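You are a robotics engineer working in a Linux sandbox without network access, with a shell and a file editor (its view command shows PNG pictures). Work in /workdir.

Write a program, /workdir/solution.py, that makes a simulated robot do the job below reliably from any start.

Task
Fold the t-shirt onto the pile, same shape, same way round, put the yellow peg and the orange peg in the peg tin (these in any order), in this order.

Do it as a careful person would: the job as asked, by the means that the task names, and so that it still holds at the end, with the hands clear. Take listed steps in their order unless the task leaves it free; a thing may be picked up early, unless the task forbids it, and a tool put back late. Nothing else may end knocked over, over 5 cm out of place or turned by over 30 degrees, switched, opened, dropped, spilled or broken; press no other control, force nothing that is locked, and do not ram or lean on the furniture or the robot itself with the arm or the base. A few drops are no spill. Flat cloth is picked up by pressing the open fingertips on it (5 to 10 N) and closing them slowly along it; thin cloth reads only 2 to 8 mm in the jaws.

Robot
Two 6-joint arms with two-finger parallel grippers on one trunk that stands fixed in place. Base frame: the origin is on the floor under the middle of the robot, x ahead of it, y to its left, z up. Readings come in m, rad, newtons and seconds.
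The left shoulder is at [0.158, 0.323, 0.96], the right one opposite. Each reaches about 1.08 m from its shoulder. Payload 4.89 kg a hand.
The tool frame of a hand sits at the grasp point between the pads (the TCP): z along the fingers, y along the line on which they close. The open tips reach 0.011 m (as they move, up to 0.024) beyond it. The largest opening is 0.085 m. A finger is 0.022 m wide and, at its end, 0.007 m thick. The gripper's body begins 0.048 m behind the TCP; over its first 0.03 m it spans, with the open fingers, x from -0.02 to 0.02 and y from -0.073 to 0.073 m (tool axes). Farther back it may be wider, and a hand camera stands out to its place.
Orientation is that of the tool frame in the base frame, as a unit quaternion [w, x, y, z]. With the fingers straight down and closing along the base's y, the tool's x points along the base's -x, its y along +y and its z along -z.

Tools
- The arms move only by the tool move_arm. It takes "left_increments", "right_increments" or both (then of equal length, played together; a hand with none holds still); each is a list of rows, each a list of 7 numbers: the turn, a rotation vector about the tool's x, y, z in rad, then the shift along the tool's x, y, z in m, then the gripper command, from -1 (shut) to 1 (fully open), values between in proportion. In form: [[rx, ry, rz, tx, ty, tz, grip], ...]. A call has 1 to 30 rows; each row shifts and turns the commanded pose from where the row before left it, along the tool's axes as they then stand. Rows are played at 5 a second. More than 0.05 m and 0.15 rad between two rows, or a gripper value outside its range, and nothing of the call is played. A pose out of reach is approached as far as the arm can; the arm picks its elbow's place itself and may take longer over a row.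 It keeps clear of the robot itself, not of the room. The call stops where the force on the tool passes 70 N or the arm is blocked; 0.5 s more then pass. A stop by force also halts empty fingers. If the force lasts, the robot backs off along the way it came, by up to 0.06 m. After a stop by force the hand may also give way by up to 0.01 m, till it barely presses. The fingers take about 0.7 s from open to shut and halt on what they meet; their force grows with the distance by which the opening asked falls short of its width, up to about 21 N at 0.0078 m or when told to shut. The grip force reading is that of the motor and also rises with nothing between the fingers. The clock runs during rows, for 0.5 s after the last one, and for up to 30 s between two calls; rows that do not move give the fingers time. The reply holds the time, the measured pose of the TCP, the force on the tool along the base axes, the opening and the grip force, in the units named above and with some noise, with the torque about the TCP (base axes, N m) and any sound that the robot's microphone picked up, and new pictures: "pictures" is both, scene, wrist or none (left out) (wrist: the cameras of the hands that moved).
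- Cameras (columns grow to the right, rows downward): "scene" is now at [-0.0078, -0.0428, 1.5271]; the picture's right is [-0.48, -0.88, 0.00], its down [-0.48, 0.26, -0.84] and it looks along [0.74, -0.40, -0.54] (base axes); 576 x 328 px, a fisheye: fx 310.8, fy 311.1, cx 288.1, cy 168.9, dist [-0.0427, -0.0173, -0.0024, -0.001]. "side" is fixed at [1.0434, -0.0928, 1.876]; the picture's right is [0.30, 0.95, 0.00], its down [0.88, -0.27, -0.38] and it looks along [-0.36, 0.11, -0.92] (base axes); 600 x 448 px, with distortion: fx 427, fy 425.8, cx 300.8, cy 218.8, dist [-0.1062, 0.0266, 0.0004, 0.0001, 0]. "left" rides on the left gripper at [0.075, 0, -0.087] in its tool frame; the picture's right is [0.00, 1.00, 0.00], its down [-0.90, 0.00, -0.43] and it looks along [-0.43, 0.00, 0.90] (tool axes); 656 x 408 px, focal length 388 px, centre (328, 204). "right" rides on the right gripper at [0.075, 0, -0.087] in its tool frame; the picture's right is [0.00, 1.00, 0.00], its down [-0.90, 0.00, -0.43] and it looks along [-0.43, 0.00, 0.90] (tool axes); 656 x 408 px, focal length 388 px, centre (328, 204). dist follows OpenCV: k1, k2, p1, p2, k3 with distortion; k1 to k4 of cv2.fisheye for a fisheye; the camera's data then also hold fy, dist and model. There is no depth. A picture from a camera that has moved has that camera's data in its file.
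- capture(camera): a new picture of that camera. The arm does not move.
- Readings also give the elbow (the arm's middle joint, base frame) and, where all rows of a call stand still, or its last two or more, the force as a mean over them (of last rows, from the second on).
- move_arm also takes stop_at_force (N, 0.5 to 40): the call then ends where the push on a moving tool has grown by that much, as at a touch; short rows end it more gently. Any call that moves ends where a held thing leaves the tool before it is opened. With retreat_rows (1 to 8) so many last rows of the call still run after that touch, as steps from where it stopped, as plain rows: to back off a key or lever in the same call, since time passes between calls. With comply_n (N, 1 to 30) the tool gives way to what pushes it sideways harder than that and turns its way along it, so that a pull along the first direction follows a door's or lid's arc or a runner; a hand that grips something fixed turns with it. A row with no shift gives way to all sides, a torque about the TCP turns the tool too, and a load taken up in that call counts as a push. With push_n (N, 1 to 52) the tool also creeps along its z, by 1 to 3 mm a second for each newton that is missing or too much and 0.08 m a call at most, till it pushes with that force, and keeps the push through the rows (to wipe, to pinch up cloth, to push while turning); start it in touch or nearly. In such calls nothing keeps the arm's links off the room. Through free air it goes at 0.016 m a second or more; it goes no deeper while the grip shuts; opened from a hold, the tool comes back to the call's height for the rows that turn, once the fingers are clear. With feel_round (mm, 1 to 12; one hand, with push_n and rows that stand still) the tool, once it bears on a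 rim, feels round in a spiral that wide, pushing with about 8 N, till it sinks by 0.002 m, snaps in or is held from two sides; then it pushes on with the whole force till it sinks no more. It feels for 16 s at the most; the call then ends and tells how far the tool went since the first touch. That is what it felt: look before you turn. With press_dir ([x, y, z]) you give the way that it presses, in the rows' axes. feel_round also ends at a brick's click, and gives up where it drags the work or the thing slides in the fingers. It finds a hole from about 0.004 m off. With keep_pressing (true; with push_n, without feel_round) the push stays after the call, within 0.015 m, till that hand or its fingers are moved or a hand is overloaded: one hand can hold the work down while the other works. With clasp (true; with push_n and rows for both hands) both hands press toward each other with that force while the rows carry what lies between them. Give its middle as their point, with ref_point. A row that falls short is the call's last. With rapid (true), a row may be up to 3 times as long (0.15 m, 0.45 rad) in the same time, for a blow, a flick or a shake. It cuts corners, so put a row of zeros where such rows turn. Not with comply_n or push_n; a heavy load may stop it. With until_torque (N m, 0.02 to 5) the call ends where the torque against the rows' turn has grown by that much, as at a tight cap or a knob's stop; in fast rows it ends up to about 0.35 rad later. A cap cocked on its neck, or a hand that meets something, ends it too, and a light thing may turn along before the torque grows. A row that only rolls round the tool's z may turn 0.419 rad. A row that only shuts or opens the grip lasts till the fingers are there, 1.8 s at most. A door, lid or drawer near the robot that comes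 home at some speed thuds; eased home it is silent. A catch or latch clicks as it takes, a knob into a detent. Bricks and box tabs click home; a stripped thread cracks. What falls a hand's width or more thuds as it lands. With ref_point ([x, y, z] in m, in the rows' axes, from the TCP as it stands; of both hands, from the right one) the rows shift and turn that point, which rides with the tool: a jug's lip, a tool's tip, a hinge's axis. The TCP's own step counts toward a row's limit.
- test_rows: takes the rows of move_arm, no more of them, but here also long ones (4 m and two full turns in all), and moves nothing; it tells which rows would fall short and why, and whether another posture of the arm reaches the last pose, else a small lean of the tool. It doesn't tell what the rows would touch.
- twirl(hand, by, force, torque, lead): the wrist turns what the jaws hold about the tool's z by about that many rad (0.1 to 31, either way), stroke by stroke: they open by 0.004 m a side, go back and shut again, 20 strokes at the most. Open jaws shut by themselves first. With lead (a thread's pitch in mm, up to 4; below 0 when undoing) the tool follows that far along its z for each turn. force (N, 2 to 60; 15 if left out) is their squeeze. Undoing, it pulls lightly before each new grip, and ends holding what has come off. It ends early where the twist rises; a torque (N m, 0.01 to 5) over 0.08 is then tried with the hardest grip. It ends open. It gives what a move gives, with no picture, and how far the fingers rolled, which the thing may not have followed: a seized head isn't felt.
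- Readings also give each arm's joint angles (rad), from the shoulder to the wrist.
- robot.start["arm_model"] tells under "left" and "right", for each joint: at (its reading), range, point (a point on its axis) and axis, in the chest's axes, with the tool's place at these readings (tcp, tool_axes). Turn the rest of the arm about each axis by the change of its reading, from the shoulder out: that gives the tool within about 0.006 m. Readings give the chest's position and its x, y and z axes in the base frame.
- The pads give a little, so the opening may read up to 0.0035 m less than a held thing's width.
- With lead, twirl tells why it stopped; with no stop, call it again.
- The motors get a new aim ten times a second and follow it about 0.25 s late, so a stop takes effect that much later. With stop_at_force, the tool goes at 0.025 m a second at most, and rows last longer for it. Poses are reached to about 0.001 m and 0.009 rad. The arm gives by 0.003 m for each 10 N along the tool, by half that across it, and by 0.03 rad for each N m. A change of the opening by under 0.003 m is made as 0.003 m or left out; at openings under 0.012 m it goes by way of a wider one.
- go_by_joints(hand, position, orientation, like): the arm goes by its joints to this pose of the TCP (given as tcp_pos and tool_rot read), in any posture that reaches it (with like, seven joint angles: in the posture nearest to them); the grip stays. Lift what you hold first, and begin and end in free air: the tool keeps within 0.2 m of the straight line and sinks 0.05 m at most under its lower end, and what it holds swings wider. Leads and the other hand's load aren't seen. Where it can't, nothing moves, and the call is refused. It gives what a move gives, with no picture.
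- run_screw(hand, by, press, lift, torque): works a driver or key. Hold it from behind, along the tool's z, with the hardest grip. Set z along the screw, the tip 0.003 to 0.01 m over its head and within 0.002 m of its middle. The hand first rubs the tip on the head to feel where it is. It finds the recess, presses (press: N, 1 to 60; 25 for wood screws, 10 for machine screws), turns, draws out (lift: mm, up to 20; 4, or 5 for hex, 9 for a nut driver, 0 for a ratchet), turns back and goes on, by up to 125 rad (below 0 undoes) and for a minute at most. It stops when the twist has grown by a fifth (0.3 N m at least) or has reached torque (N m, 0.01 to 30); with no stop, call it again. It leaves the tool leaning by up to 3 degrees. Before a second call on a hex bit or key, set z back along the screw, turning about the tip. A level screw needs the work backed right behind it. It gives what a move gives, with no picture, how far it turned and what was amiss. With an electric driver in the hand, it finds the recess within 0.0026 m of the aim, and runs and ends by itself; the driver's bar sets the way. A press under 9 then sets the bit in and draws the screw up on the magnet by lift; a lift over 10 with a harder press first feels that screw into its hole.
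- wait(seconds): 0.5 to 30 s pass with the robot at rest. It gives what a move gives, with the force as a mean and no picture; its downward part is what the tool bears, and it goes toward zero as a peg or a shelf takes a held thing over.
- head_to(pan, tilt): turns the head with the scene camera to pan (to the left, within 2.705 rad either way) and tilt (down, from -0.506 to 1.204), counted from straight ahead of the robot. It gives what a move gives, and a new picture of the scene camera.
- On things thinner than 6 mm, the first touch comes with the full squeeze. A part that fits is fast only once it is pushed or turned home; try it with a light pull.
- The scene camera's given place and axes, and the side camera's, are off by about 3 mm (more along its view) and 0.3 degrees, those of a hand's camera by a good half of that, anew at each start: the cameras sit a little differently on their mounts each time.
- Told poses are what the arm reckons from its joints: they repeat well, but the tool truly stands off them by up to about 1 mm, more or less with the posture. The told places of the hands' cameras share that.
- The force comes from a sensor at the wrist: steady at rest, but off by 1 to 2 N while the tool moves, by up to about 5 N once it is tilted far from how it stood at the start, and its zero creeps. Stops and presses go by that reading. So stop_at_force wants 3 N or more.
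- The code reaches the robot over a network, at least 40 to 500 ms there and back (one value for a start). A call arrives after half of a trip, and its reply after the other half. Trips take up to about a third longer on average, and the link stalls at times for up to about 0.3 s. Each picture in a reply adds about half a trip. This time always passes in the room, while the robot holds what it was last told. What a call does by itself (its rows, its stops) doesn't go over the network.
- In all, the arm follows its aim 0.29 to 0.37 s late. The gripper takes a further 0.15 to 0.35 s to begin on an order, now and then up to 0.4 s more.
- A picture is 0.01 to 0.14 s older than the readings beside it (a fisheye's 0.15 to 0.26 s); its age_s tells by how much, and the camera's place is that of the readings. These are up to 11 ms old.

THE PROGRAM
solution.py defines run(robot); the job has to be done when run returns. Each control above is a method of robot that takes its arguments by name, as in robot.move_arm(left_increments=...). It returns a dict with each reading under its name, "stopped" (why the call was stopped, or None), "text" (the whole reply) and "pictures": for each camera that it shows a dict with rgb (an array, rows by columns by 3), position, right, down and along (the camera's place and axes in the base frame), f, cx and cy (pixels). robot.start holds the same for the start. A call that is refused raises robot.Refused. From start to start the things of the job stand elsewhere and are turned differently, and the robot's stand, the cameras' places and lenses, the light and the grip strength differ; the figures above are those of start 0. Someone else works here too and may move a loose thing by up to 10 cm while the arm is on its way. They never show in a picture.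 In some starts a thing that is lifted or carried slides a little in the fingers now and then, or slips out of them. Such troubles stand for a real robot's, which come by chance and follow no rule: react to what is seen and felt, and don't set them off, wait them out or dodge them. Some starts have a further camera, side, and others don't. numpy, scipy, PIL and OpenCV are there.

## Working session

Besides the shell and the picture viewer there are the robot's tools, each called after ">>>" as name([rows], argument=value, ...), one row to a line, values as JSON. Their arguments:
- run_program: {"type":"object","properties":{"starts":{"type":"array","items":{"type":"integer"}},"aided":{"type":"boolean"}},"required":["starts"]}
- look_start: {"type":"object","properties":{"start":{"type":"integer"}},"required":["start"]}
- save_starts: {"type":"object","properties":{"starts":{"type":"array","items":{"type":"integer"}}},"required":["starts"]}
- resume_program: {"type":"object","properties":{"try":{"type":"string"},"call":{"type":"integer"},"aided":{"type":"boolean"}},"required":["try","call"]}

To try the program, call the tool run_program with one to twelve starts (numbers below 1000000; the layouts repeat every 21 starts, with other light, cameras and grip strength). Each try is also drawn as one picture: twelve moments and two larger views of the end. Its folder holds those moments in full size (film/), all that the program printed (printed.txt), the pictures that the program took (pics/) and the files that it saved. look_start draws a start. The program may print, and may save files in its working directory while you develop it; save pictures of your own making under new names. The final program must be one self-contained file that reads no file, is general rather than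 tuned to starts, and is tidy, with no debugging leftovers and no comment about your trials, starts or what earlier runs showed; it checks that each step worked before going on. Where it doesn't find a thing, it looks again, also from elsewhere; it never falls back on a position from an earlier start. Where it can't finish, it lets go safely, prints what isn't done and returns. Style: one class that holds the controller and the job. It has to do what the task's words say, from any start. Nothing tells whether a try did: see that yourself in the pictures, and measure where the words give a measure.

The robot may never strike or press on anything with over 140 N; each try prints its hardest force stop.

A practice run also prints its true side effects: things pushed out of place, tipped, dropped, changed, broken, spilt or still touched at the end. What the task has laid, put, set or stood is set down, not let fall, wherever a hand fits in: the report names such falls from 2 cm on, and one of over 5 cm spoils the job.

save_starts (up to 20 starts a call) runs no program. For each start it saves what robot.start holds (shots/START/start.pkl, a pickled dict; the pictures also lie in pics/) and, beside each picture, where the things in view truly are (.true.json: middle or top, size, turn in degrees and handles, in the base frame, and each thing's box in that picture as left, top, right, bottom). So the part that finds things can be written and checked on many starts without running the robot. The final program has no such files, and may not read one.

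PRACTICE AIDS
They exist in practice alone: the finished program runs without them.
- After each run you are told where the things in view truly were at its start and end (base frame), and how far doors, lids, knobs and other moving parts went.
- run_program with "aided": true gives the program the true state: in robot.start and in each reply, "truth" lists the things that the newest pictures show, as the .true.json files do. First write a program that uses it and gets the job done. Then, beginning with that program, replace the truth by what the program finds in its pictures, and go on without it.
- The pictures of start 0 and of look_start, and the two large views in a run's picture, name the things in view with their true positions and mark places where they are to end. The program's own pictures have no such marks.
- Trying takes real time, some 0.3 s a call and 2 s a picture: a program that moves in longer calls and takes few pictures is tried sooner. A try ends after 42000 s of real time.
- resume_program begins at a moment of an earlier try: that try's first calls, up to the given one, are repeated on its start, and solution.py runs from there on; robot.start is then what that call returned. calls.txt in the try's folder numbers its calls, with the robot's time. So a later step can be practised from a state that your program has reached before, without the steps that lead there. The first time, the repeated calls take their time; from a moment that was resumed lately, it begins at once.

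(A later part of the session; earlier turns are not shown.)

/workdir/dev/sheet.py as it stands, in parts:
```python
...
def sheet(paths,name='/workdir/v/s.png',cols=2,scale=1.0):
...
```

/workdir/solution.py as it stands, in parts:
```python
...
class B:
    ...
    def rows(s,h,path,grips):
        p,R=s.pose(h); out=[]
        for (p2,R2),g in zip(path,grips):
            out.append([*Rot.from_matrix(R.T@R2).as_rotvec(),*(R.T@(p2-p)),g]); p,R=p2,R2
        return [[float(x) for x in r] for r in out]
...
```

View /workdir/v/s.png

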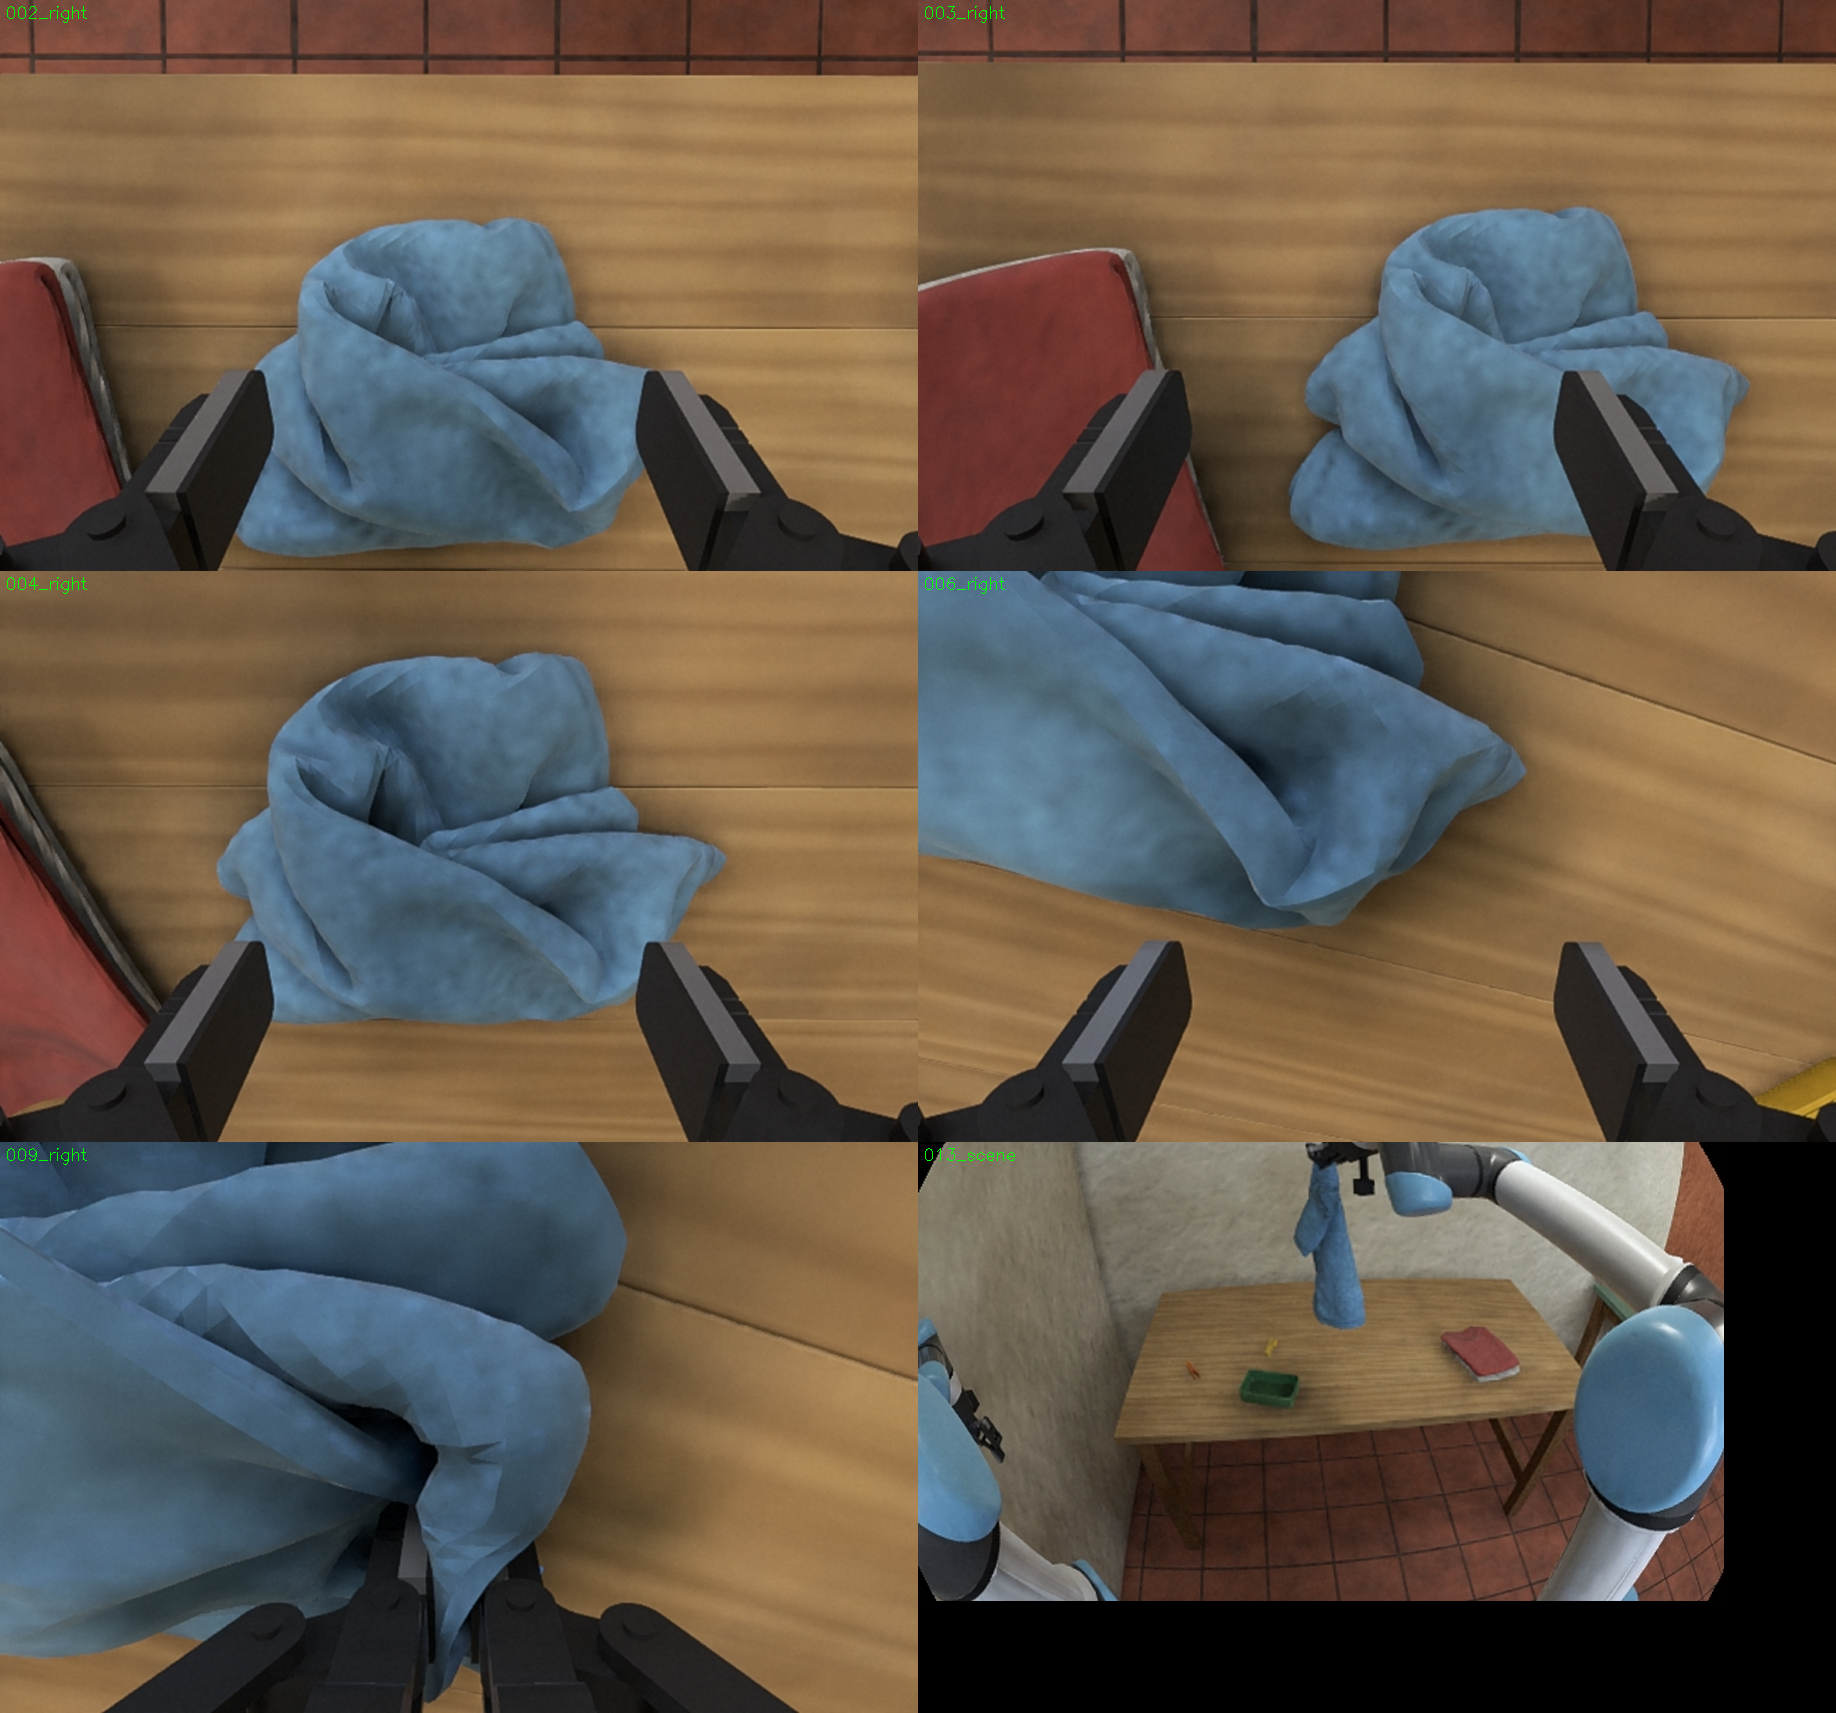

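```bash
cd /workdir; cat > dev/cam.py <<'E'
import numpy as np, cv2, json
def load(path):
    c=json.load(open(path[:-4]+'.json')); c['rgb']=cv2.imread(path)[:,:,::-1].copy(); return c
def project(c,P):
    A=np.array([c['right'],c['down'],c['along']],float); q=(np.asarray(P,float)-np.array(c['position']))@A.T
    z=np.maximum(q[...,2],1e-6); x=q[...,0]/z; y=q[...,1]/z
    m=c.get('model')
    if m=='fisheye':
        k=c['dist']; r=np.hypot(x,y)+1e-12; t=np.minimum(np.arctan(r),1.3); s=t*(1+k[0]*t**2+k[1]*t**4+k[2]*t**6+k[3]*t**8)/r; x=x*s;y=y*s
    elif m=='radial':
        k=c['dist']; r2=x*x+y*y; s=1+k[0]*r2+k[1]*r2*r2; x,y=x*s+2*k[2]*x*y+k[3]*(r2+2*x*x),y*s+k[2]*(r2+2*y*y)+2*k[3]*x*y
    return np.stack([c['f']*x+c['cx'],c.get('fy',c['f'])*y+c['cy']],-1)
def ray(c,uv):
    uv=np.asarray(uv,float).reshape(-1,1,2); K=np.array([[c['f'],0,c['cx']],[0,c.get('fy',c['f']),c['cy']],[0,0,1]])
    m=c.get('model')
    if m=='fisheye': n=cv2.fisheye.undistortPoints(uv,K,np.array(c['dist'],float))
    elif m=='radial': n=cv2.undistortPoints(uv,K,np.array(c['dist'],float))
    else: n=cv2.undistortPoints(uv,K,None)
    n=n.reshape(-1,2); d=np.c_[n,np.ones(len(n))]@np.array([c['right'],c['down'],c['along']],float)
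    return d/np.linalg.norm(d,axis=1,keepdims=True)
def onplane(c,uv,z):
    d=ray(c,uv); p=np.array(c['position']); return p+d*((z-p[2])/d[:,2])[:,None]
def ortho(c,x0,x1,y0,y1,res,z=0.74):
    xs=np.arange(x1,x0,-res); ys=np.arange(y1,y0,-res)
    P=np.stack([*np.meshgrid(xs,ys,indexing='ij'),np.full((len(xs),len(ys)),z)],-1)
    uv=project(c,P).astype(np.float32)
    return cv2.remap(np.ascontiguousarray(c['rgb'][:,:,::-1]),uv[...,0],uv[...,1],cv2.INTER_LINEAR)
E
python3 - <<'E'
import sys; sys.path.insert(0,'dev')
from cam import *; from sheet import sheet
ims=[]
res=0.003
for s in range(21):
    c=load(f'shots/{s}/pics/000_side.png')
    x1,y1=1.3,0.7
    im=ortho(c,0.2 if s==9 else 0.4,1.1 if s==9 else 1.3,-1.0,0.7,res); x1=1.1 if s==9 else 1.3
    px=lambda x,y:(int((y1-y)/res),int((x1-x)/res))
    for yy,col in((0.42,(0,255,255)),(-0.42,(255,255,0))):
        for r in (0.926,1.03): cv2.circle(im,px(0.06,yy),int(r/res),col,1)
    for x in np.arange(0.4,1.3,0.1): cv2.putText(im,f'{x:.1f}',px(x,0.69),0,0.35,(255,255,255),1)
    cv2.putText(im,str(s),(40,25),0,0.9,(0,255,0),2)
    ims.append(im)
sheet(ims,cols=4)
E
```

```text
(no output)
```

View /workdir/v/s.png

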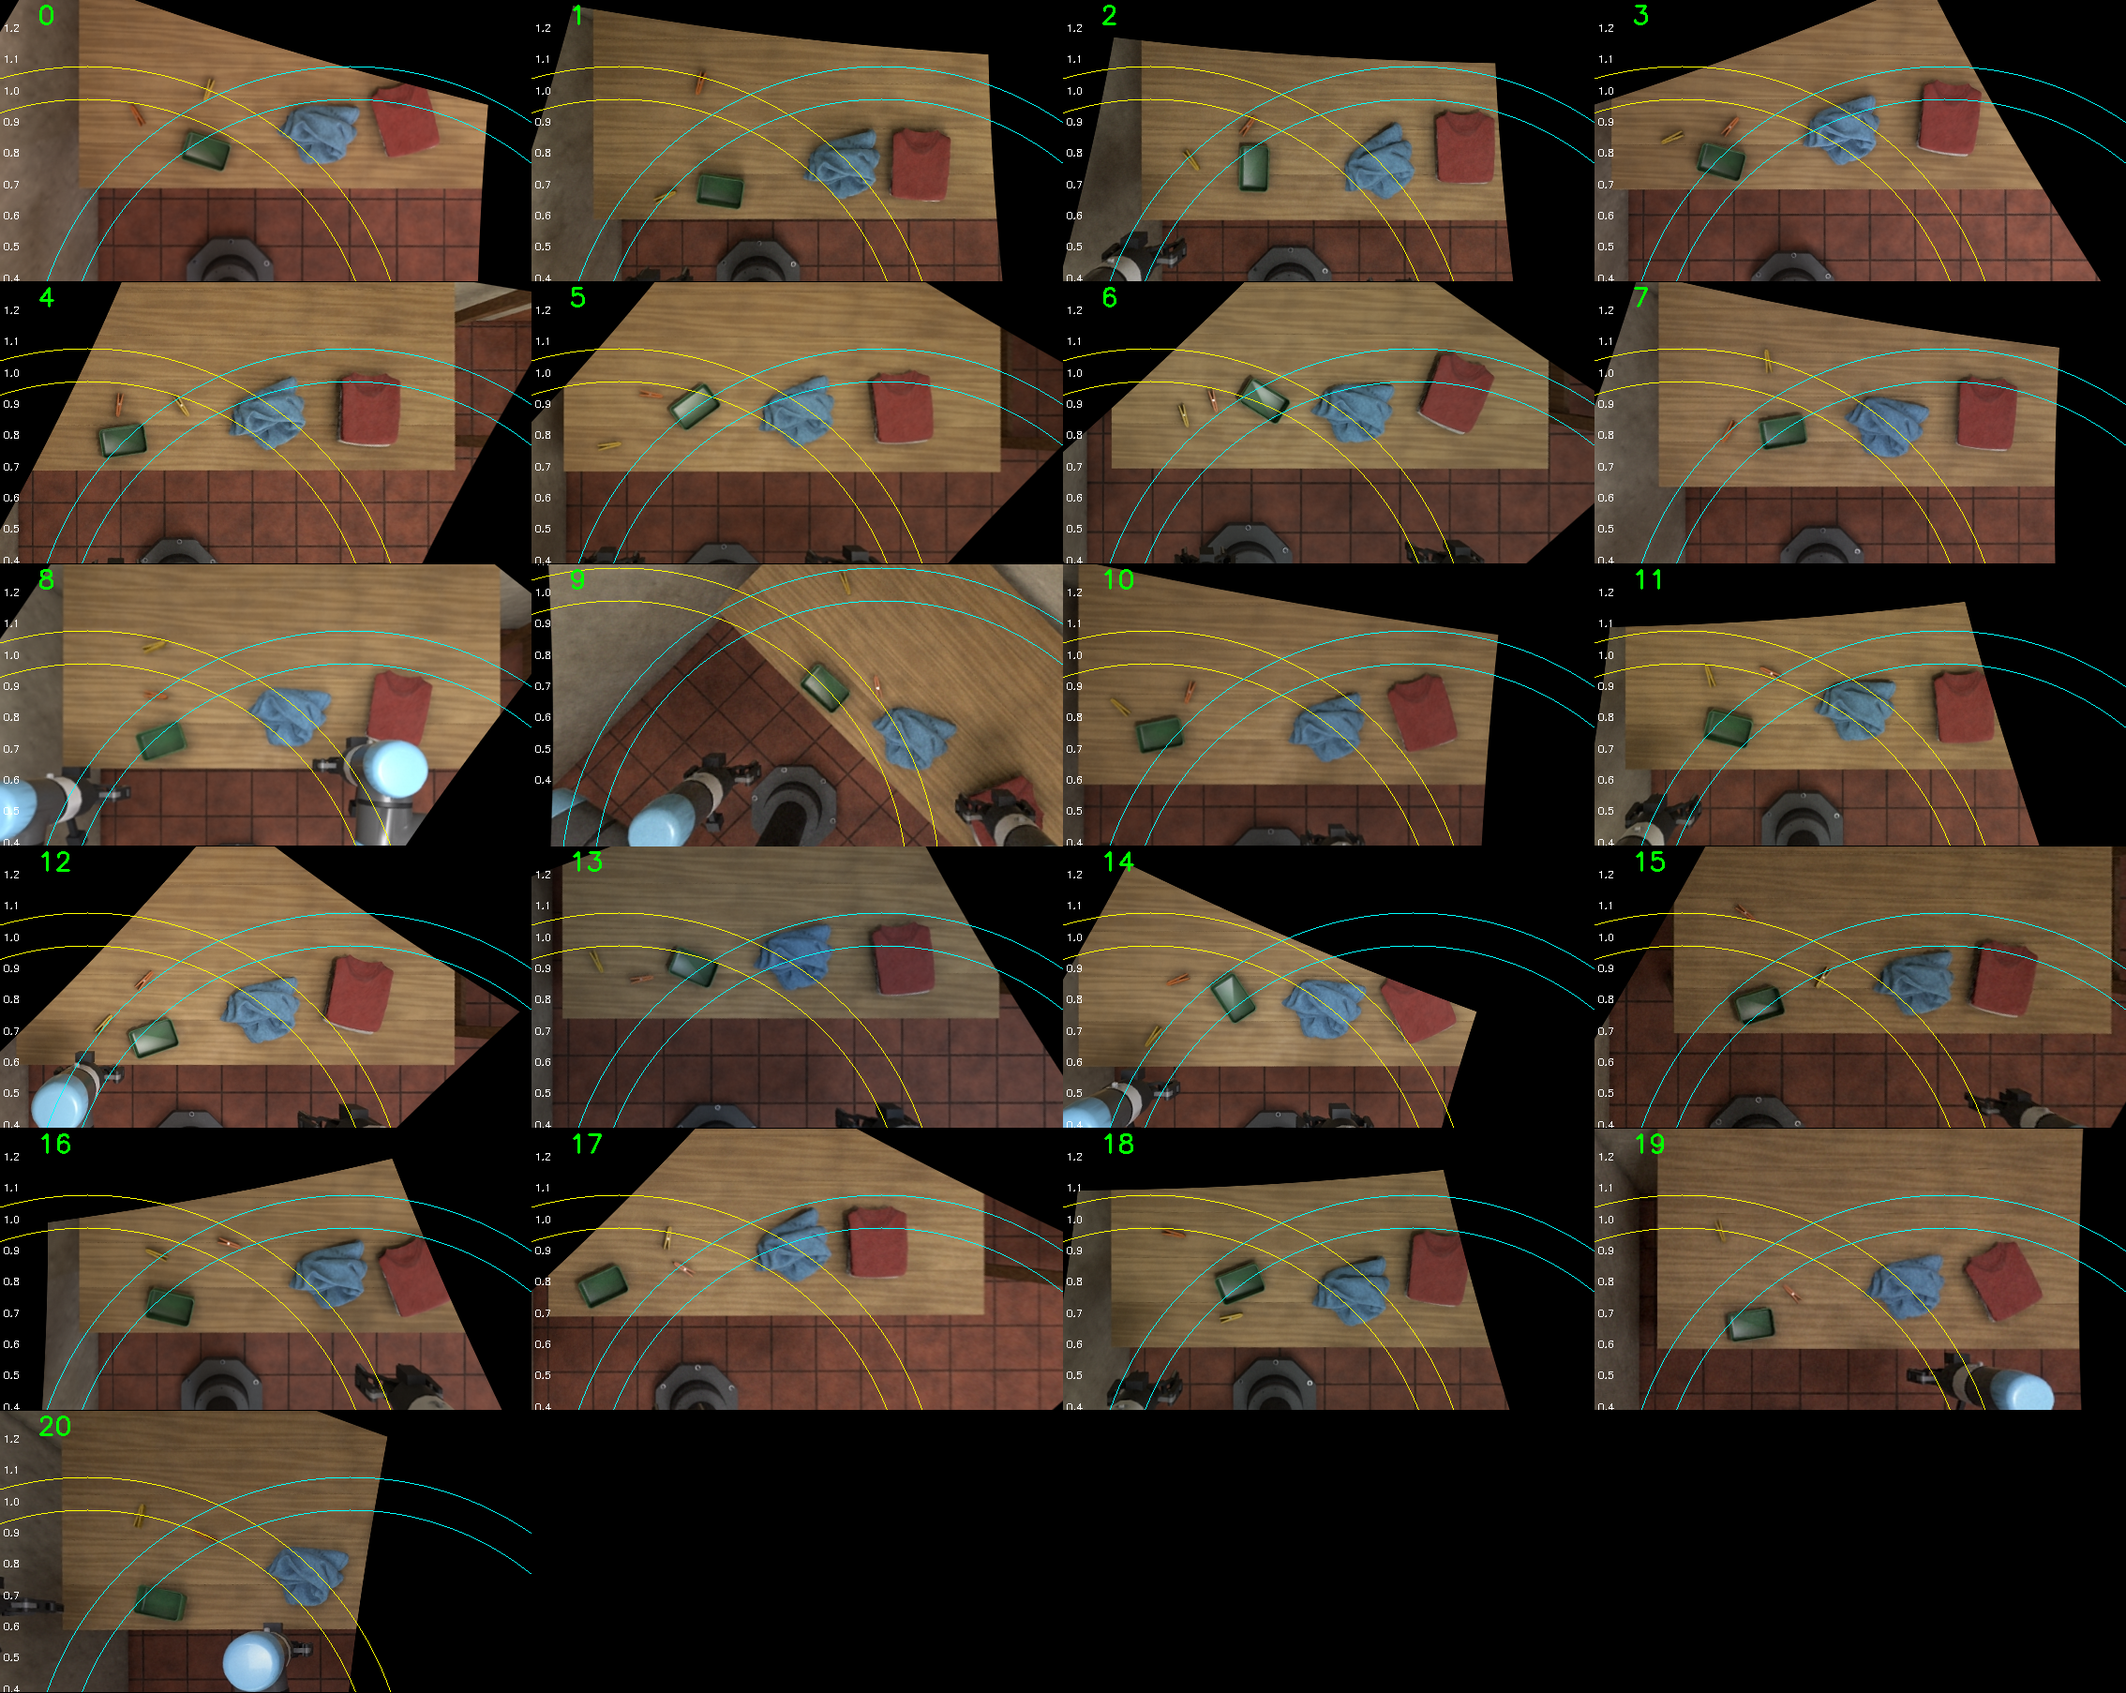

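```bash
cd /workdir; python3 - <<'E'
import sys; sys.path.insert(0,'dev')
from cam import *; from sheet import sheet
ims=[]
res=0.0005
for n in ('002','003','004','006'):
    c=load(f'runs/003_start0/pics/{n}_right.png')
    x1,y1=1.03,-0.15
    im=ortho(c,0.73,x1,-0.5,y1,res,0.745)
    px=lambda x,y:(int((y1-y)/res),int((x1-x)/res))
    for x in np.arange(0.75,1.03,0.05):
        cv2.putText(im,f'{x:.2f}',px(x,y1),0,0.4,(255,255,255),1)
        for y in np.arange(-0.5,-0.15,0.05): cv2.drawMarker(im,px(x,y),(255,255,255),0,6)
    for y in np.arange(-0.5,-0.15,0.05): cv2.putText(im,f'{y:.2f}',px(0.735,y),0,0.4,(255,255,255),1)
    for k,p in enumerate([[0.903, -0.338], [0.883, -0.274], [0.87, -0.234], [0.934, -0.414],[0.914,-0.216]]):
        cv2.circle(im,px(*p),4,(0,0,255),-1); cv2.putText(im,'hhssn'[k],px(*p),0,0.6,(0,0,255),1)
    ims.append(im)
sheet(ims,cols=2)
E
```

```text
(no output)
```

View /workdir/v/s.png

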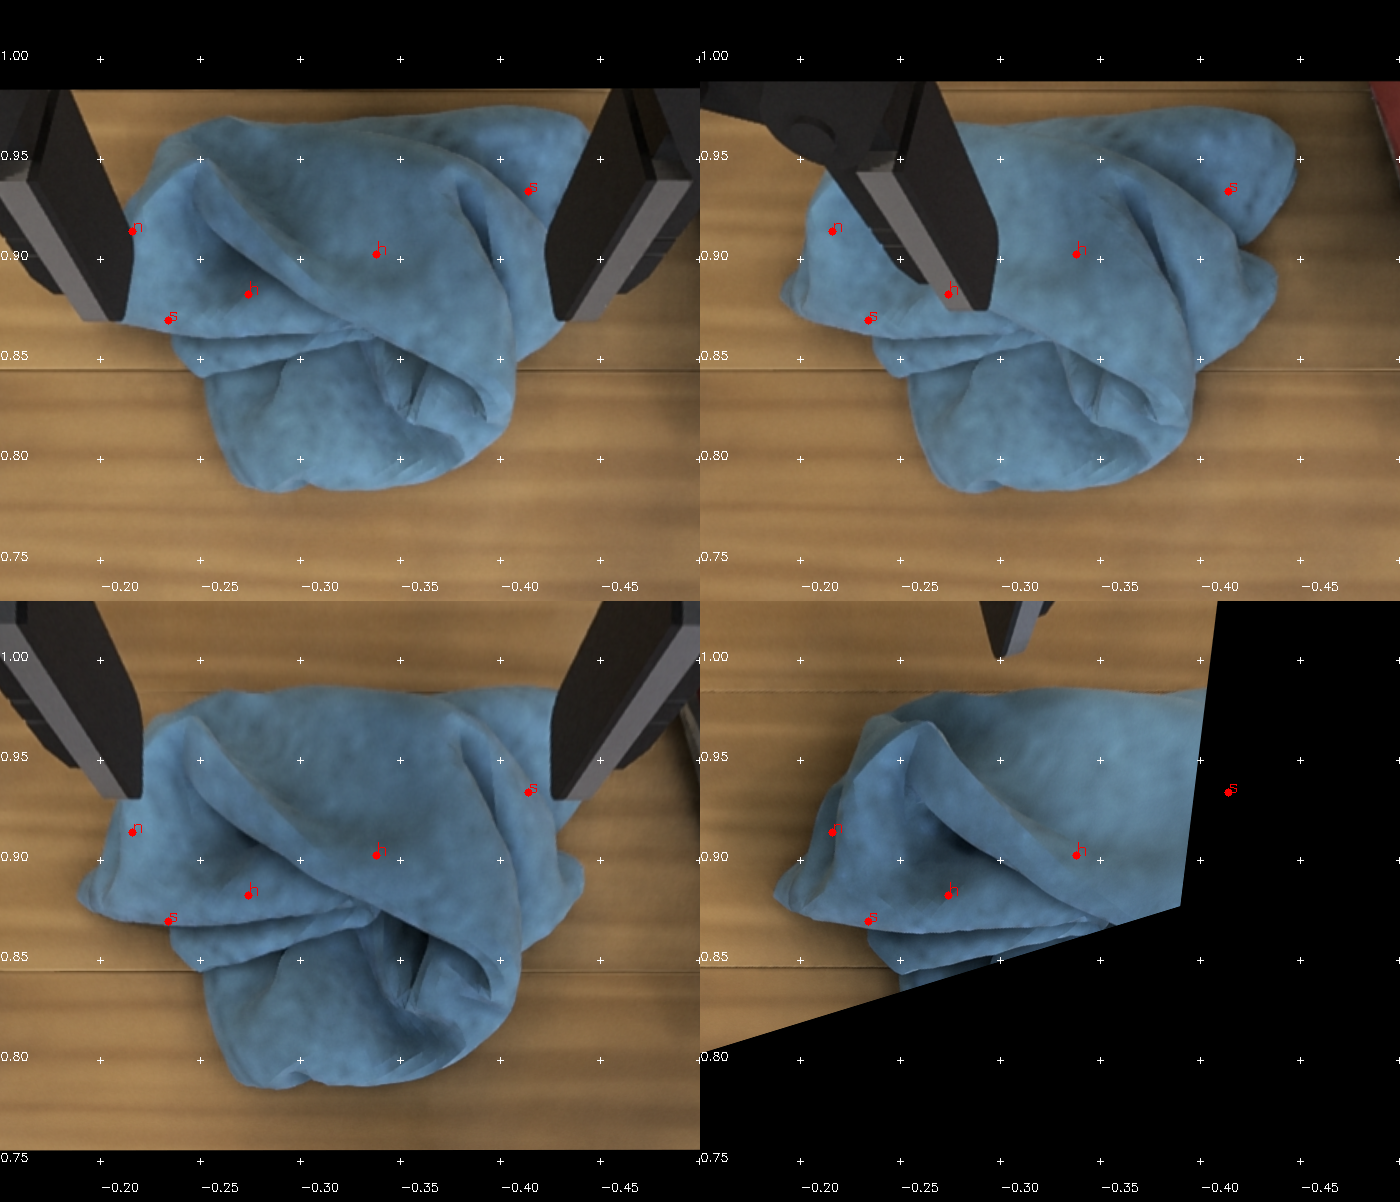

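```bash
cd /workdir; cat > dev/lib.py <<'E'
import numpy as np, cv2, time
from scipy.spatial.transform import Rotation as Rot
np.set_printoptions(precision=3,suppress=True,linewidth=200)
DOWN=np.array([[-1.,0,0],[0,1,0],[0,0,-1]])
HANDS=('left','right'); ZT=0.74
D=np.radians
def Rz(a): return Rot.from_rotvec([0,0,a]).as_matrix()
def tool(yaw=0,tilt=0,head=None):
    """fingers down, closing along y turned by yaw; leaning by tilt toward heading"""
    head=yaw if head is None else head
    ax=np.array([np.sin(head),-np.cos(head),0])
    return Rot.from_rotvec(ax*tilt).as_matrix()@Rz(yaw)@DOWN
def ext(w): return 0.024-(0.0572-np.sqrt(0.0572**2-(max(w/2-0.005,0))**2))
def posture(h,p,R):
    sg=1 if h=='right' else -1
    b=np.array([0.06,-0.42*sg,0.96]); z=R[:,2]; W=np.asarray(p)-0.242*z; d=W-b; r=np.hypot(d[0],d[1])
    a=np.arctan2(d[1],d[0])-sg*np.arcsin(min(0.134/r,1)); n=np.array([-np.sin(a),np.cos(a),0]); e=np.array([np.cos(a),np.sin(a),0])
    u=np.cross(z,n); sn=np.linalg.norm(u); u/=sn; C=W-0.1*u-sg*0.134*n
    L=np.linalg.norm(C-b)
    q6=sg*np.arctan2(u@R[:,1],-u@R[:,0])
    return dict(margin=0.817-L,sing=sn,C=C,W=W,q6=q6,head=a)
class B:
    def __init__(s,robot):
        s.r=robot; s.last=robot.start; s.w={h:robot.start[h+'_opening'] if robot.start[h+'_opening']>0.014 else 0. for h in HANDS}
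        s.t0=time.time(); s.cmd={h:s.pose(h) for h in HANDS}; s.truth=robot.start.get('truth')
    def pose(s,h):
        q=s.last[h+'_tool_rot']; return np.array(s.last[h+'_tcp_pos']),Rot.from_quat([q[1],q[2],q[3],q[0]]).as_matrix()
    def log(s,*a): print(f"[{s.last['time_s']:.1f} | {time.time()-s.t0:.0f}]",*a,flush=True)
    def thing(s,n): return [t for t in s.truth if n in t['name']][0]
    def state(s,tag=''):
        L=s.last
        s.log(tag,*[f"{h[0]}: p{np.array(L[h+'_tcp_pos'])} F{np.array(L[h+'_ft_force'])} o{L[h+'_opening']} g{L[h+'_grasp_force']}" for h in HANDS if h+'_tcp_pos' in L])
        for t in L.get('truth') or []:
            if 'sky' in t['name']: print('    ',*[v for k,v in t.items() if k in('own_corners','neck','lies_open','top_z')])
    def call(s,name,tag='',**k):
        r=getattr(s.r,name)(**k); s.last={**s.last,'truth':None,**r}; s.truth=r.get('truth') or s.truth
        for l in r['text'].split('\n'):
            if not l.startswith(('time_s','left_','right_','chest','head pan','left joints','right joints')): print('   !',l[:300])
        s.state(name+' '+tag); return r
    def path(s,*steps,pics='none',tag='',**kw):
        """steps: dicts with left/right=(p,R[,w]) and v (m/row), n (rows at least)"""
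        hs=[h for h in HANDS if any(h in st for st in steps)]; rows={h:[] for h in hs}; rapid=False
        for st in steps:
            v=st.get('v',0.048); N=st.get('n',1); P={}
            for h in hs:
                p0,R0=s.cmd[h]; g=st.get(h,(None,None)); p=p0 if g[0] is None else np.array(g[0],float); R=R0 if g[1] is None else g[1]
                w=s.w[h] if len(g)<3 else g[2]
                rv=Rot.from_matrix(R0.T@R).as_rotvec(); P[h]=(p0,R0,p,rv,s.w[h],w)
                N=max(N,int(np.ceil(np.linalg.norm(p-p0)/v-1e-6)),int(np.ceil(np.linalg.norm(rv)/(max(v,0.048)*3)-1e-6)))
                s.cmd[h]=(p,R); s.w[h]=w
                k=posture(h,p,R)
                if k['margin']<0.003 or k['sing']<0.3: print('   ? reach',h,p,k)
            for h,(p0,R0,p,rv,w0,w) in P.items():
                for i in range(N):
                    Ri=R0@Rot.from_rotvec(rv*i/N).as_matrix()
                    rows[h].append([float(x) for x in (*(rv/N),*(Ri.T@(p-p0)/N),np.clip((w0+(w-w0)*(i+1)/N)/0.0425-1,-1,1))])
                    rapid|=np.linalg.norm(p-p0)/N>0.0499 or np.linalg.norm(rv)/N>0.1499
        N=len(rows[hs[0]])
        if rapid: kw['rapid']=True
        for i in range(0,N,30):
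            r=s.call('move_arm',tag,**{h+'_increments':rows[h][i:i+30] for h in hs},pictures=pics if i+30>=N else 'none',**kw)
            if r['stopped']: break
        for h in hs:
            if r['stopped'] or np.linalg.norm(s.pose(h)[0]-s.cmd[h][0])>0.008: s.cmd[h]=s.pose(h)
        return r
    def cap(s,c): return s.call('capture',c,camera=c)['pictures'][c]
    def pinch_steps(s,G,press=0.001,n=5,hover=0.05):
        """G: hand -> (xy, R, width)"""
        def at(h,w,dz):
            xy,R,_=G[h]; z=R[:,2]; tip=np.array([xy[0],xy[1],ZT+dz+0.011*abs(R[2,0])]); return (tip-ext(w)*z,R,w)
        st=[{h:at(h,G[h][2],hover) for h in G}|{'v':0.1},{h:at(h,G[h][2],0.008) for h in G},{h:at(h,G[h][2],-press) for h in G}|{'n':2}]
        for i in range(1,n+1): st.append({h:at(h,G[h][2]*(1-i/n),-press) for h in G})
        return st
def heap(b,pts):
    t=b.thing('sky'); c=np.array(t['centre'][:2]); n=np.array(t['neck'][:2])-c
    a=np.arctan2(n[1],n[0])-np.arctan2(0.112,0.027)
    return (np.array(pts)-[0.887,-0.328])@Rz(a)[:2,:2].T+c,a
E
cat > dev/e2.py <<'E'
def run(robot):
    b=B(robot); c=b.thing('sky')['centre']
    if abs(c[1]+0.157)<0.003: return neck_sleeve(b)
    if abs(c[1]+0.139)<0.003: return shoulders(b)
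    return pile(b)
def neck_sleeve(b):
    b.call('head_to',pan=0.0,tilt=0.6)
    (N,S),a=heap(b,[(0.887,-0.207),(0.95,-0.42)])
    G={'left':(N,tool(D(-70),0.0),0.05),'right':(S,tool(D(10),0.1),0.05)}
    b.path(*b.pinch_steps(G,hover=0.08),{'left':(None,None),'n':2},tag='pinch',pics='wrist')
    b.path({'left':([0.78,0.04,0.95],tool(D(-70),0.3)),'right':([0.85,-0.2,0.95],tool(D(40),0.3))},
           {'left':([0.85,0.06,1.2],tool(D(-70),0.7)),'right':([0.85,-0.2,1.2],tool(D(70),0.7))},{'left':(None,None),'n':2},tag='lift',pics='scene')
    b.path({'left':([0.95,0.06,1.1],None),'right':([0.95,-0.2,1.1],None)},
           {'left':([0.63,0.06,0.775],None),'right':([0.63,-0.2,0.775],None)},
           {'left':(None,None,0.04),'right':(None,None,0.04)},{'left':(None,None),'n':2},
           {'left':([0.6,0.2,0.9],None),'right':([0.6,-0.3,0.9],None),'v':0.1},tag='lay')
    b.path({'left':([0.5,0.4,1.0],tool(0)),'right':([0.65,-0.08,1.2],tool(0)),'v':0.12},tag='look',pics='both')
    b.cap('side')
def shoulders(b):
    b.call('head_to',pan=0.0,tilt=0.6)
    (N,S),a=heap(b,[(0.882,-0.222),(0.962,-0.27)])
    G={'left':(N,tool(a-D(90),0.45),0.05),'right':(S,tool(a+D(90),0.45),0.05)}
    b.path(*b.pinch_steps(G,hover=0.1),{'left':(None,None),'n':2},tag='pinch',pics='wrist')
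    b.path({'left':([0.8,0.02,0.95],tool(D(-90),0.5)),'right':([0.82,-0.11,0.95],tool(D(90),0.5))},
           {'left':([0.78,0.03,1.2],tool(D(-90),0.6)),'right':([0.78,-0.13,1.2],tool(D(90),0.6))},{'left':(None,None),'n':2},tag='lift',pics='both')
    b.cap('side')
def pile(b):
    t=b.thing('yellow'); p=np.array(t['centre']); yaw=(D(t['yaw'])+np.pi/2)%np.pi-np.pi/2
    b.path({'right':([0.72,-0.45,1.0],tool(0)),'left':([p[0],p[1],0.85],tool(yaw),0.05),'v':0.12},pics='wrist')
    b.path({'right':([0.80,-0.45,0.9],tool(0),0.0),'left':([p[0],p[1],0.768],None),'v':0.12},{'left':(None,None,0.0),'n':3},{'left':(None,None),'n':2},pics='wrist')
    b.path({'right':([0.80,-0.62,0.9],None),'left':([p[0],p[1],0.85],None)},{'right':([0.80,-0.62,0.772],None)},pics='wrist')
    b.path({'right':([0.80,-0.5,0.772],None)},stop_at_force=10,pics='both')
    b.path({'right':([0.72,-0.5,1.0],tool(0),0.085)},pics='wrist')
E
cat dev/lib.py dev/e2.py > solution.py; python3 - <<'E'
import sys; sys.path.insert(0,'/workdir/dev')
from lib import *
print(posture('right',[0.548,-0.2724,1.0546],tool(0)),posture('left',[0.4146, 0.586, 1.0097],tool(0)))
print(posture('right',[0.9049, -0.2357, 0.7693],tool(0.3,0.1,0.2)),posture('right',[0.842,-0.316,0.939],tool(0,0.44,np.pi)))
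E
```

```text
{'margin': np.float64(0.30038441450810816), 'sing': np.float64(0.9999999999999999), 'C': array([ 0.452, -0.409,  1.297]), 'W': array([ 0.548, -0.272,  1.297]), 'q6': np.float64(0.02775591777149866), 'head': np.float64(0.02775591777149866)} {'margin': np.float64(0.42095383562879857), 'sing': np.float64(1.0), 'C': array([0.249, 0.61 , 1.252]), 'W': array([0.415, 0.586, 1.252]), 'q6': np.float64(-0.7871363553360498), 'head': np.float64(0.7871363553360498)}
{'margin': np.float64(0.0855433554561068), 'sing': np.float64(0.9998960965880219), 'C': array([ 0.789, -0.38 ,  1.   ]), 'W': array([ 0.881, -0.24 ,  1.01 ]), 'q6': np.float64(-0.2441844836289105), 'head': np.float64(0.05510164371555523)} {'margin': np.float64(-0.009329757340473144), 'sing': np.float64(0.9998953584992696), 'C': array([ 0.85 , -0.447,  1.201]), 'W': array([ 0.945, -0.316,  1.158]), 'q6': np.float64(-0.030736255359635048), 'head': np.float64(-0.0339696649143445)}
```

>>> run_program(starts=[10,12,14], aided=true)

```text
start 10: the program ran to its end; ended at 19 s after 6 calls; force stops 0; side effects: none; picture: runs/004_start10/film.png
truly, at the start (base frame, m): sky blue t-shirt middle [0.789, -0.157, 0.766], its own corners (two of the hem, then the upper outer ends) [[0.807, -0.162, 0.741], [0.768, -0.107, 0.741], [0.743, -0.073, 0.745], [0.861, -0.224, 0.741]], the middle of its top edge [0.778, -0.042, 0.741], 24% lying open; yellow peg middle [0.849, 0.513, 0.748], turned 48.0 degrees; peg tin top [0.76, 0.382, 0.744], turned -78.0 degrees; orange peg middle [0.893, 0.292, 0.748], turned 161.0 degrees; peg tin middle [0.76, 0.382, 0.76], turned -78.0 degrees
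truly, at the end (base frame, m): sky blue t-shirt middle [0.714, -0.057, 0.75], its own corners (two of the hem, then the upper outer ends) [[0.872, -0.231, 0.742], [0.933, 0.021, 0.754], [0.741, 0.082, 0.761], [0.64, -0.199, 0.748]], the middle of its top edge [0.651, 0.027, 0.762], 58% lying open; yellow peg middle [0.849, 0.513, 0.748], turned 48.0 degrees; peg tin top [0.76, 0.382, 0.744], turned -78.0 degrees; orange peg middle [0.893, 0.292, 0.748], turned 161.0 degrees; peg tin middle [0.76, 0.382, 0.76], turned -78.0 degrees
[1.3 | 8] head_to  l: p[0.519 0.42  1.094] F[0.1 0.1 0. ] o0.0851 g0.1 r: p[ 0.552 -0.089  1.067] F[ 0.2 -0.1  0.2] o0.0851 g0.0
     0.813 [[0.807, -0.162, 0.741], [0.768, -0.107, 0.741], [0.743, -0.073, 0.745], [0.861, -0.224, 0.741]] 0.24 [0.778, -0.042, 0.741]
[7.2 | 264] move_arm pinch l: p[ 0.75  -0.043  0.766] F[1.9 0.3 5.8] o0.0043 g20.8 r: p[ 0.877 -0.223  0.768] F[-0.5  1.9  7.8] o0.0069 g12.4
     0.807 [[0.807, -0.162, 0.741], [0.768, -0.108, 0.741], [0.744, -0.073, 0.745], [0.859, -0.228, 0.743]] 0.22 [0.761, -0.046, 0.741]
[10.8 | 425] move_arm lift l: p[0.85 0.06 1.2 ] F[-1.1 -1.2 -1.3] o0.0043 g21.9 r: p[ 0.851 -0.199  1.2  ] F[-0.1  2.2 -1.1] o0.0063 g11.6
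     1.224 [[0.823, -0.211, 0.914], [0.89, 0.006, 0.865], [0.836, 0.05, 1.033], [0.852, -0.199, 1.167]] 0.12 [0.861, 0.032, 1.163]
[16.2 | 667] move_arm lay l: p[0.599 0.201 0.9  ] F[-0.8 -0.1 -1.1] o0.0403 g0.1 r: p[ 0.6 -0.3  0.9] F[-0.2  1.6 -1.1] o0.0403 g0.0
     0.789 [[0.872, -0.231, 0.742], [0.933, 0.021, 0.754], [0.741, 0.082, 0.761], [0.64, -0.199, 0.748]] 0.58 [0.651, 0.027, 0.762]
[18.2 | 681] move_arm look l: p[0.499 0.401 1.001] F[ 0.5 -0.3  0.2] o0.0403 g0.0 r: p[ 0.649 -0.079  1.2  ] F[-0.1  0.4 -0.1] o0.0403 g0.0
     0.789 [[0.872, -0.231, 0.742], [0.933, 0.021, 0.754], [0.741, 0.082, 0.761], [0.64, -0.199, 0.748]] 0.58 [0.651, 0.027, 0.762]
   ! taken
[18.2 | 684] capture side l: p[0.499 0.401 1.001] F[ 0.5 -0.3  0.2] o0.0403 g0.0 r: p[ 0.649 -0.079  1.2  ] F[-0.1  0.4 -0.1] o0.0403 g0.0
     0.789 [[0.872, -0.231, 0.742], [0.933, 0.021, 0.754], [0.741, 0.082, 0.761], [0.64, -0.199, 0.748]] 0.58 [0.651, 0.027, 0.762]

start 12: the program ran to its end; ended at 15 s after 4 calls; force stops 0; side effects: gal tee is still touched; picture: runs/004_start12/film.png
truly, at the start (base frame, m): sky blue t-shirt middle [0.783, -0.139, 0.766], its own corners (two of the hem, then the upper outer ends) [[0.801, -0.146, 0.741], [0.768, -0.088, 0.741], [0.746, -0.052, 0.745], [0.848, -0.214, 0.741]], the middle of its top edge [0.784, -0.024, 0.741], 24% lying open; yellow peg middle [0.731, 0.366, 0.748], turned -41.0 degrees; peg tin top [0.687, 0.21, 0.744], turned -71.0 degrees; orange peg middle [0.869, 0.238, 0.748], turned -43.0 degrees; peg tin middle [0.687, 0.21, 0.76], turned -71.0 degrees
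truly, at the end (base frame, m): sky blue t-shirt middle [0.778, -0.071, 1.045], its own corners (two of the hem, then the upper outer ends) [[0.753, -0.134, 0.842], [0.809, -0.032, 0.849], [0.779, 0.019, 1.033], [0.832, -0.158, 1.043]], the middle of its top edge [0.788, -0.006, 1.172], 12% lying open; yellow peg middle [0.731, 0.366, 0.748], turned -41.0 degrees; peg tin top [0.687, 0.21, 0.744], turned -71.0 degrees; orange peg middle [0.869, 0.238, 0.748], turned -43.0 degrees
[1.3 | 8] head_to  l: p[0.634 0.353 1.   ] F[-0.2  0.3  0. ] o0.085 g0.1 r: p[ 0.537 -0.16   1.042] F[0.1 0.2 0.1] o0.085 g0.1
     0.813 [[0.801, -0.146, 0.741], [0.768, -0.088, 0.741], [0.746, -0.052, 0.745], [0.848, -0.214, 0.741]] 0.24 [0.784, -0.024, 0.741]
[11.4 | 455] move_arm pinch l: p[ 0.752 -0.026  0.767] F[3.7 1.  5. ] o0.0043 g21.3 r: p[ 0.846 -0.076  0.77 ] F[-3.1 -0.1  8.8] o0.007 g3.0
     0.806 [[0.801, -0.146, 0.741], [0.766, -0.089, 0.741], [0.744, -0.053, 0.747], [0.848, -0.214, 0.741]] 0.23 [0.764, -0.024, 0.741]
[14.8 | 639] move_arm lift l: p[0.779 0.026 1.201] F[  0.1 -11.    1. ] o0.0043 g22.1 r: p[ 0.779 -0.126  1.201] F[ 0.8 11.8 -0.6] o0.0027 g28.9
     1.21 [[0.748, -0.139, 0.842], [0.799, -0.038, 0.848], [0.78, 0.019, 1.033], [0.832, -0.153, 1.042]] 0.13 [0.788, -0.006, 1.172]
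   ! taken
[14.8 | 647] capture side l: p[0.779 0.026 1.201] F[  0.1 -11.    1. ] o0.0043 g22.1 r: p[ 0.779 -0.126  1.201] F[ 0.8 11.8 -0.6] o0.0027 g28.9
     1.21 [[0.752, -0.134, 0.842], [0.811, -0.034, 0.849], [0.779, 0.019, 1.033], [0.833, -0.158, 1.043]] 0.12 [0.788, -0.006, 1.172]

start 14: the program ran to its end; ended at 16 s after 5 calls; force stops 0; side effects: gal peg yellow is still touched; picture: runs/004_start14/film.png
truly, at the start (base frame, m): sky blue t-shirt middle [0.793, -0.143, 0.766], its own corners (two of the hem, then the upper outer ends) [[0.808, -0.155, 0.741], [0.796, -0.089, 0.741], [0.787, -0.048, 0.745], [0.83, -0.234, 0.741]], the middle of its top edge [0.832, -0.035, 0.741], 24% lying open; yellow peg middle [0.696, 0.407, 0.748], turned 144.0 degrees; peg tin top [0.817, 0.15, 0.744], turned 33.0 degrees; orange peg middle [0.875, 0.329, 0.748], turned 111.0 degrees; peg tin middle [0.817, 0.15, 0.76], turned 33.0 degrees
truly, at the end (base frame, m): sky blue t-shirt middle [0.793, -0.143, 0.766], its own corners (two of the hem, then the upper outer ends) [[0.808, -0.155, 0.741], [0.796, -0.089, 0.741], [0.787, -0.048, 0.745], [0.83, -0.234, 0.741]], the middle of its top edge [0.832, -0.035, 0.741], 24% lying open; yellow peg middle [0.696, 0.407, 0.83], turned 145.0 degrees; peg tin top [0.817, 0.15, 0.744], turned 33.0 degrees; orange peg middle [0.875, 0.329, 0.748], turned 111.0 degrees; folded red t-shirt middle [0.802, -0.383, 0.771], turned -68.0 degrees; folded white t-shirt middle [0.805, -0.392, 0.75], turned -69.0 degrees; peg tin middle [0.817, 0.15, 0.76], turned 33.0 degrees
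[2.4 | 15] move_arm  l: p[0.695 0.407 0.85 ] F[-0.1  0.1  0.2] o0.0504 g0.1 r: p[ 0.72  -0.449  1.001] F[ 0.1 -0.2 -0.1] o0.0852 g0.2
     0.813 [[0.808, -0.155, 0.741], [0.796, -0.089, 0.741], [0.787, -0.048, 0.745], [0.83, -0.234, 0.741]] 0.24 [0.832, -0.035, 0.741]
[6.3 | 41] move_arm  l: p[0.696 0.407 0.768] F[-0.2  0.   0.6] o0.0156 g27.5 r: p[ 0.801 -0.45   0.901] F[-0.3 -0.1  0.2] o0.0 g20.1
     0.813 [[0.808, -0.155, 0.741], [0.796, -0.089, 0.741], [0.787, -0.048, 0.745], [0.83, -0.234, 0.741]] 0.24 [0.832, -0.035, 0.741]
[8.6 | 62] move_arm  l: p[0.696 0.407 0.85 ] F[ 0.2  0.2 -0.7] o0.0156 g28.1 r: p[ 0.801 -0.62   0.772] F[ 0.2 -0.5  0.6] o0.0 g20.4
     0.813 [[0.808, -0.155, 0.741], [0.796, -0.089, 0.741], [0.787, -0.048, 0.745], [0.83, -0.234, 0.741]] 0.24 [0.832, -0.035, 0.741]
[14.2 | 132] move_arm  l: p[0.696 0.407 0.85 ] F[ 0.3  0.3 -0.2] o0.0156 g28.0 r: p[ 0.801 -0.501  0.775] F[-0.1 -3.7  5. ] o0.0 g19.6
     0.813 [[0.808, -0.155, 0.741], [0.796, -0.089, 0.741], [0.787, -0.048, 0.745], [0.83, -0.234, 0.741]] 0.24 [0.832, -0.035, 0.741]
[16.3 | 173] move_arm  l: p[0.696 0.407 0.85 ] F[ 0.1  0.3 -0.1] o0.0156 g28.2 r: p[ 0.721 -0.5    1.001] F[ 0.1  0.2 -0.2] o0.0852 g0.0
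     0.813 [[0.808, -0.155, 0.741], [0.796, -0.089, 0.741], [0.787, -0.048, 0.745], [0.83, -0.234, 0.741]] 0.24 [0.832, -0.035, 0.741]
```

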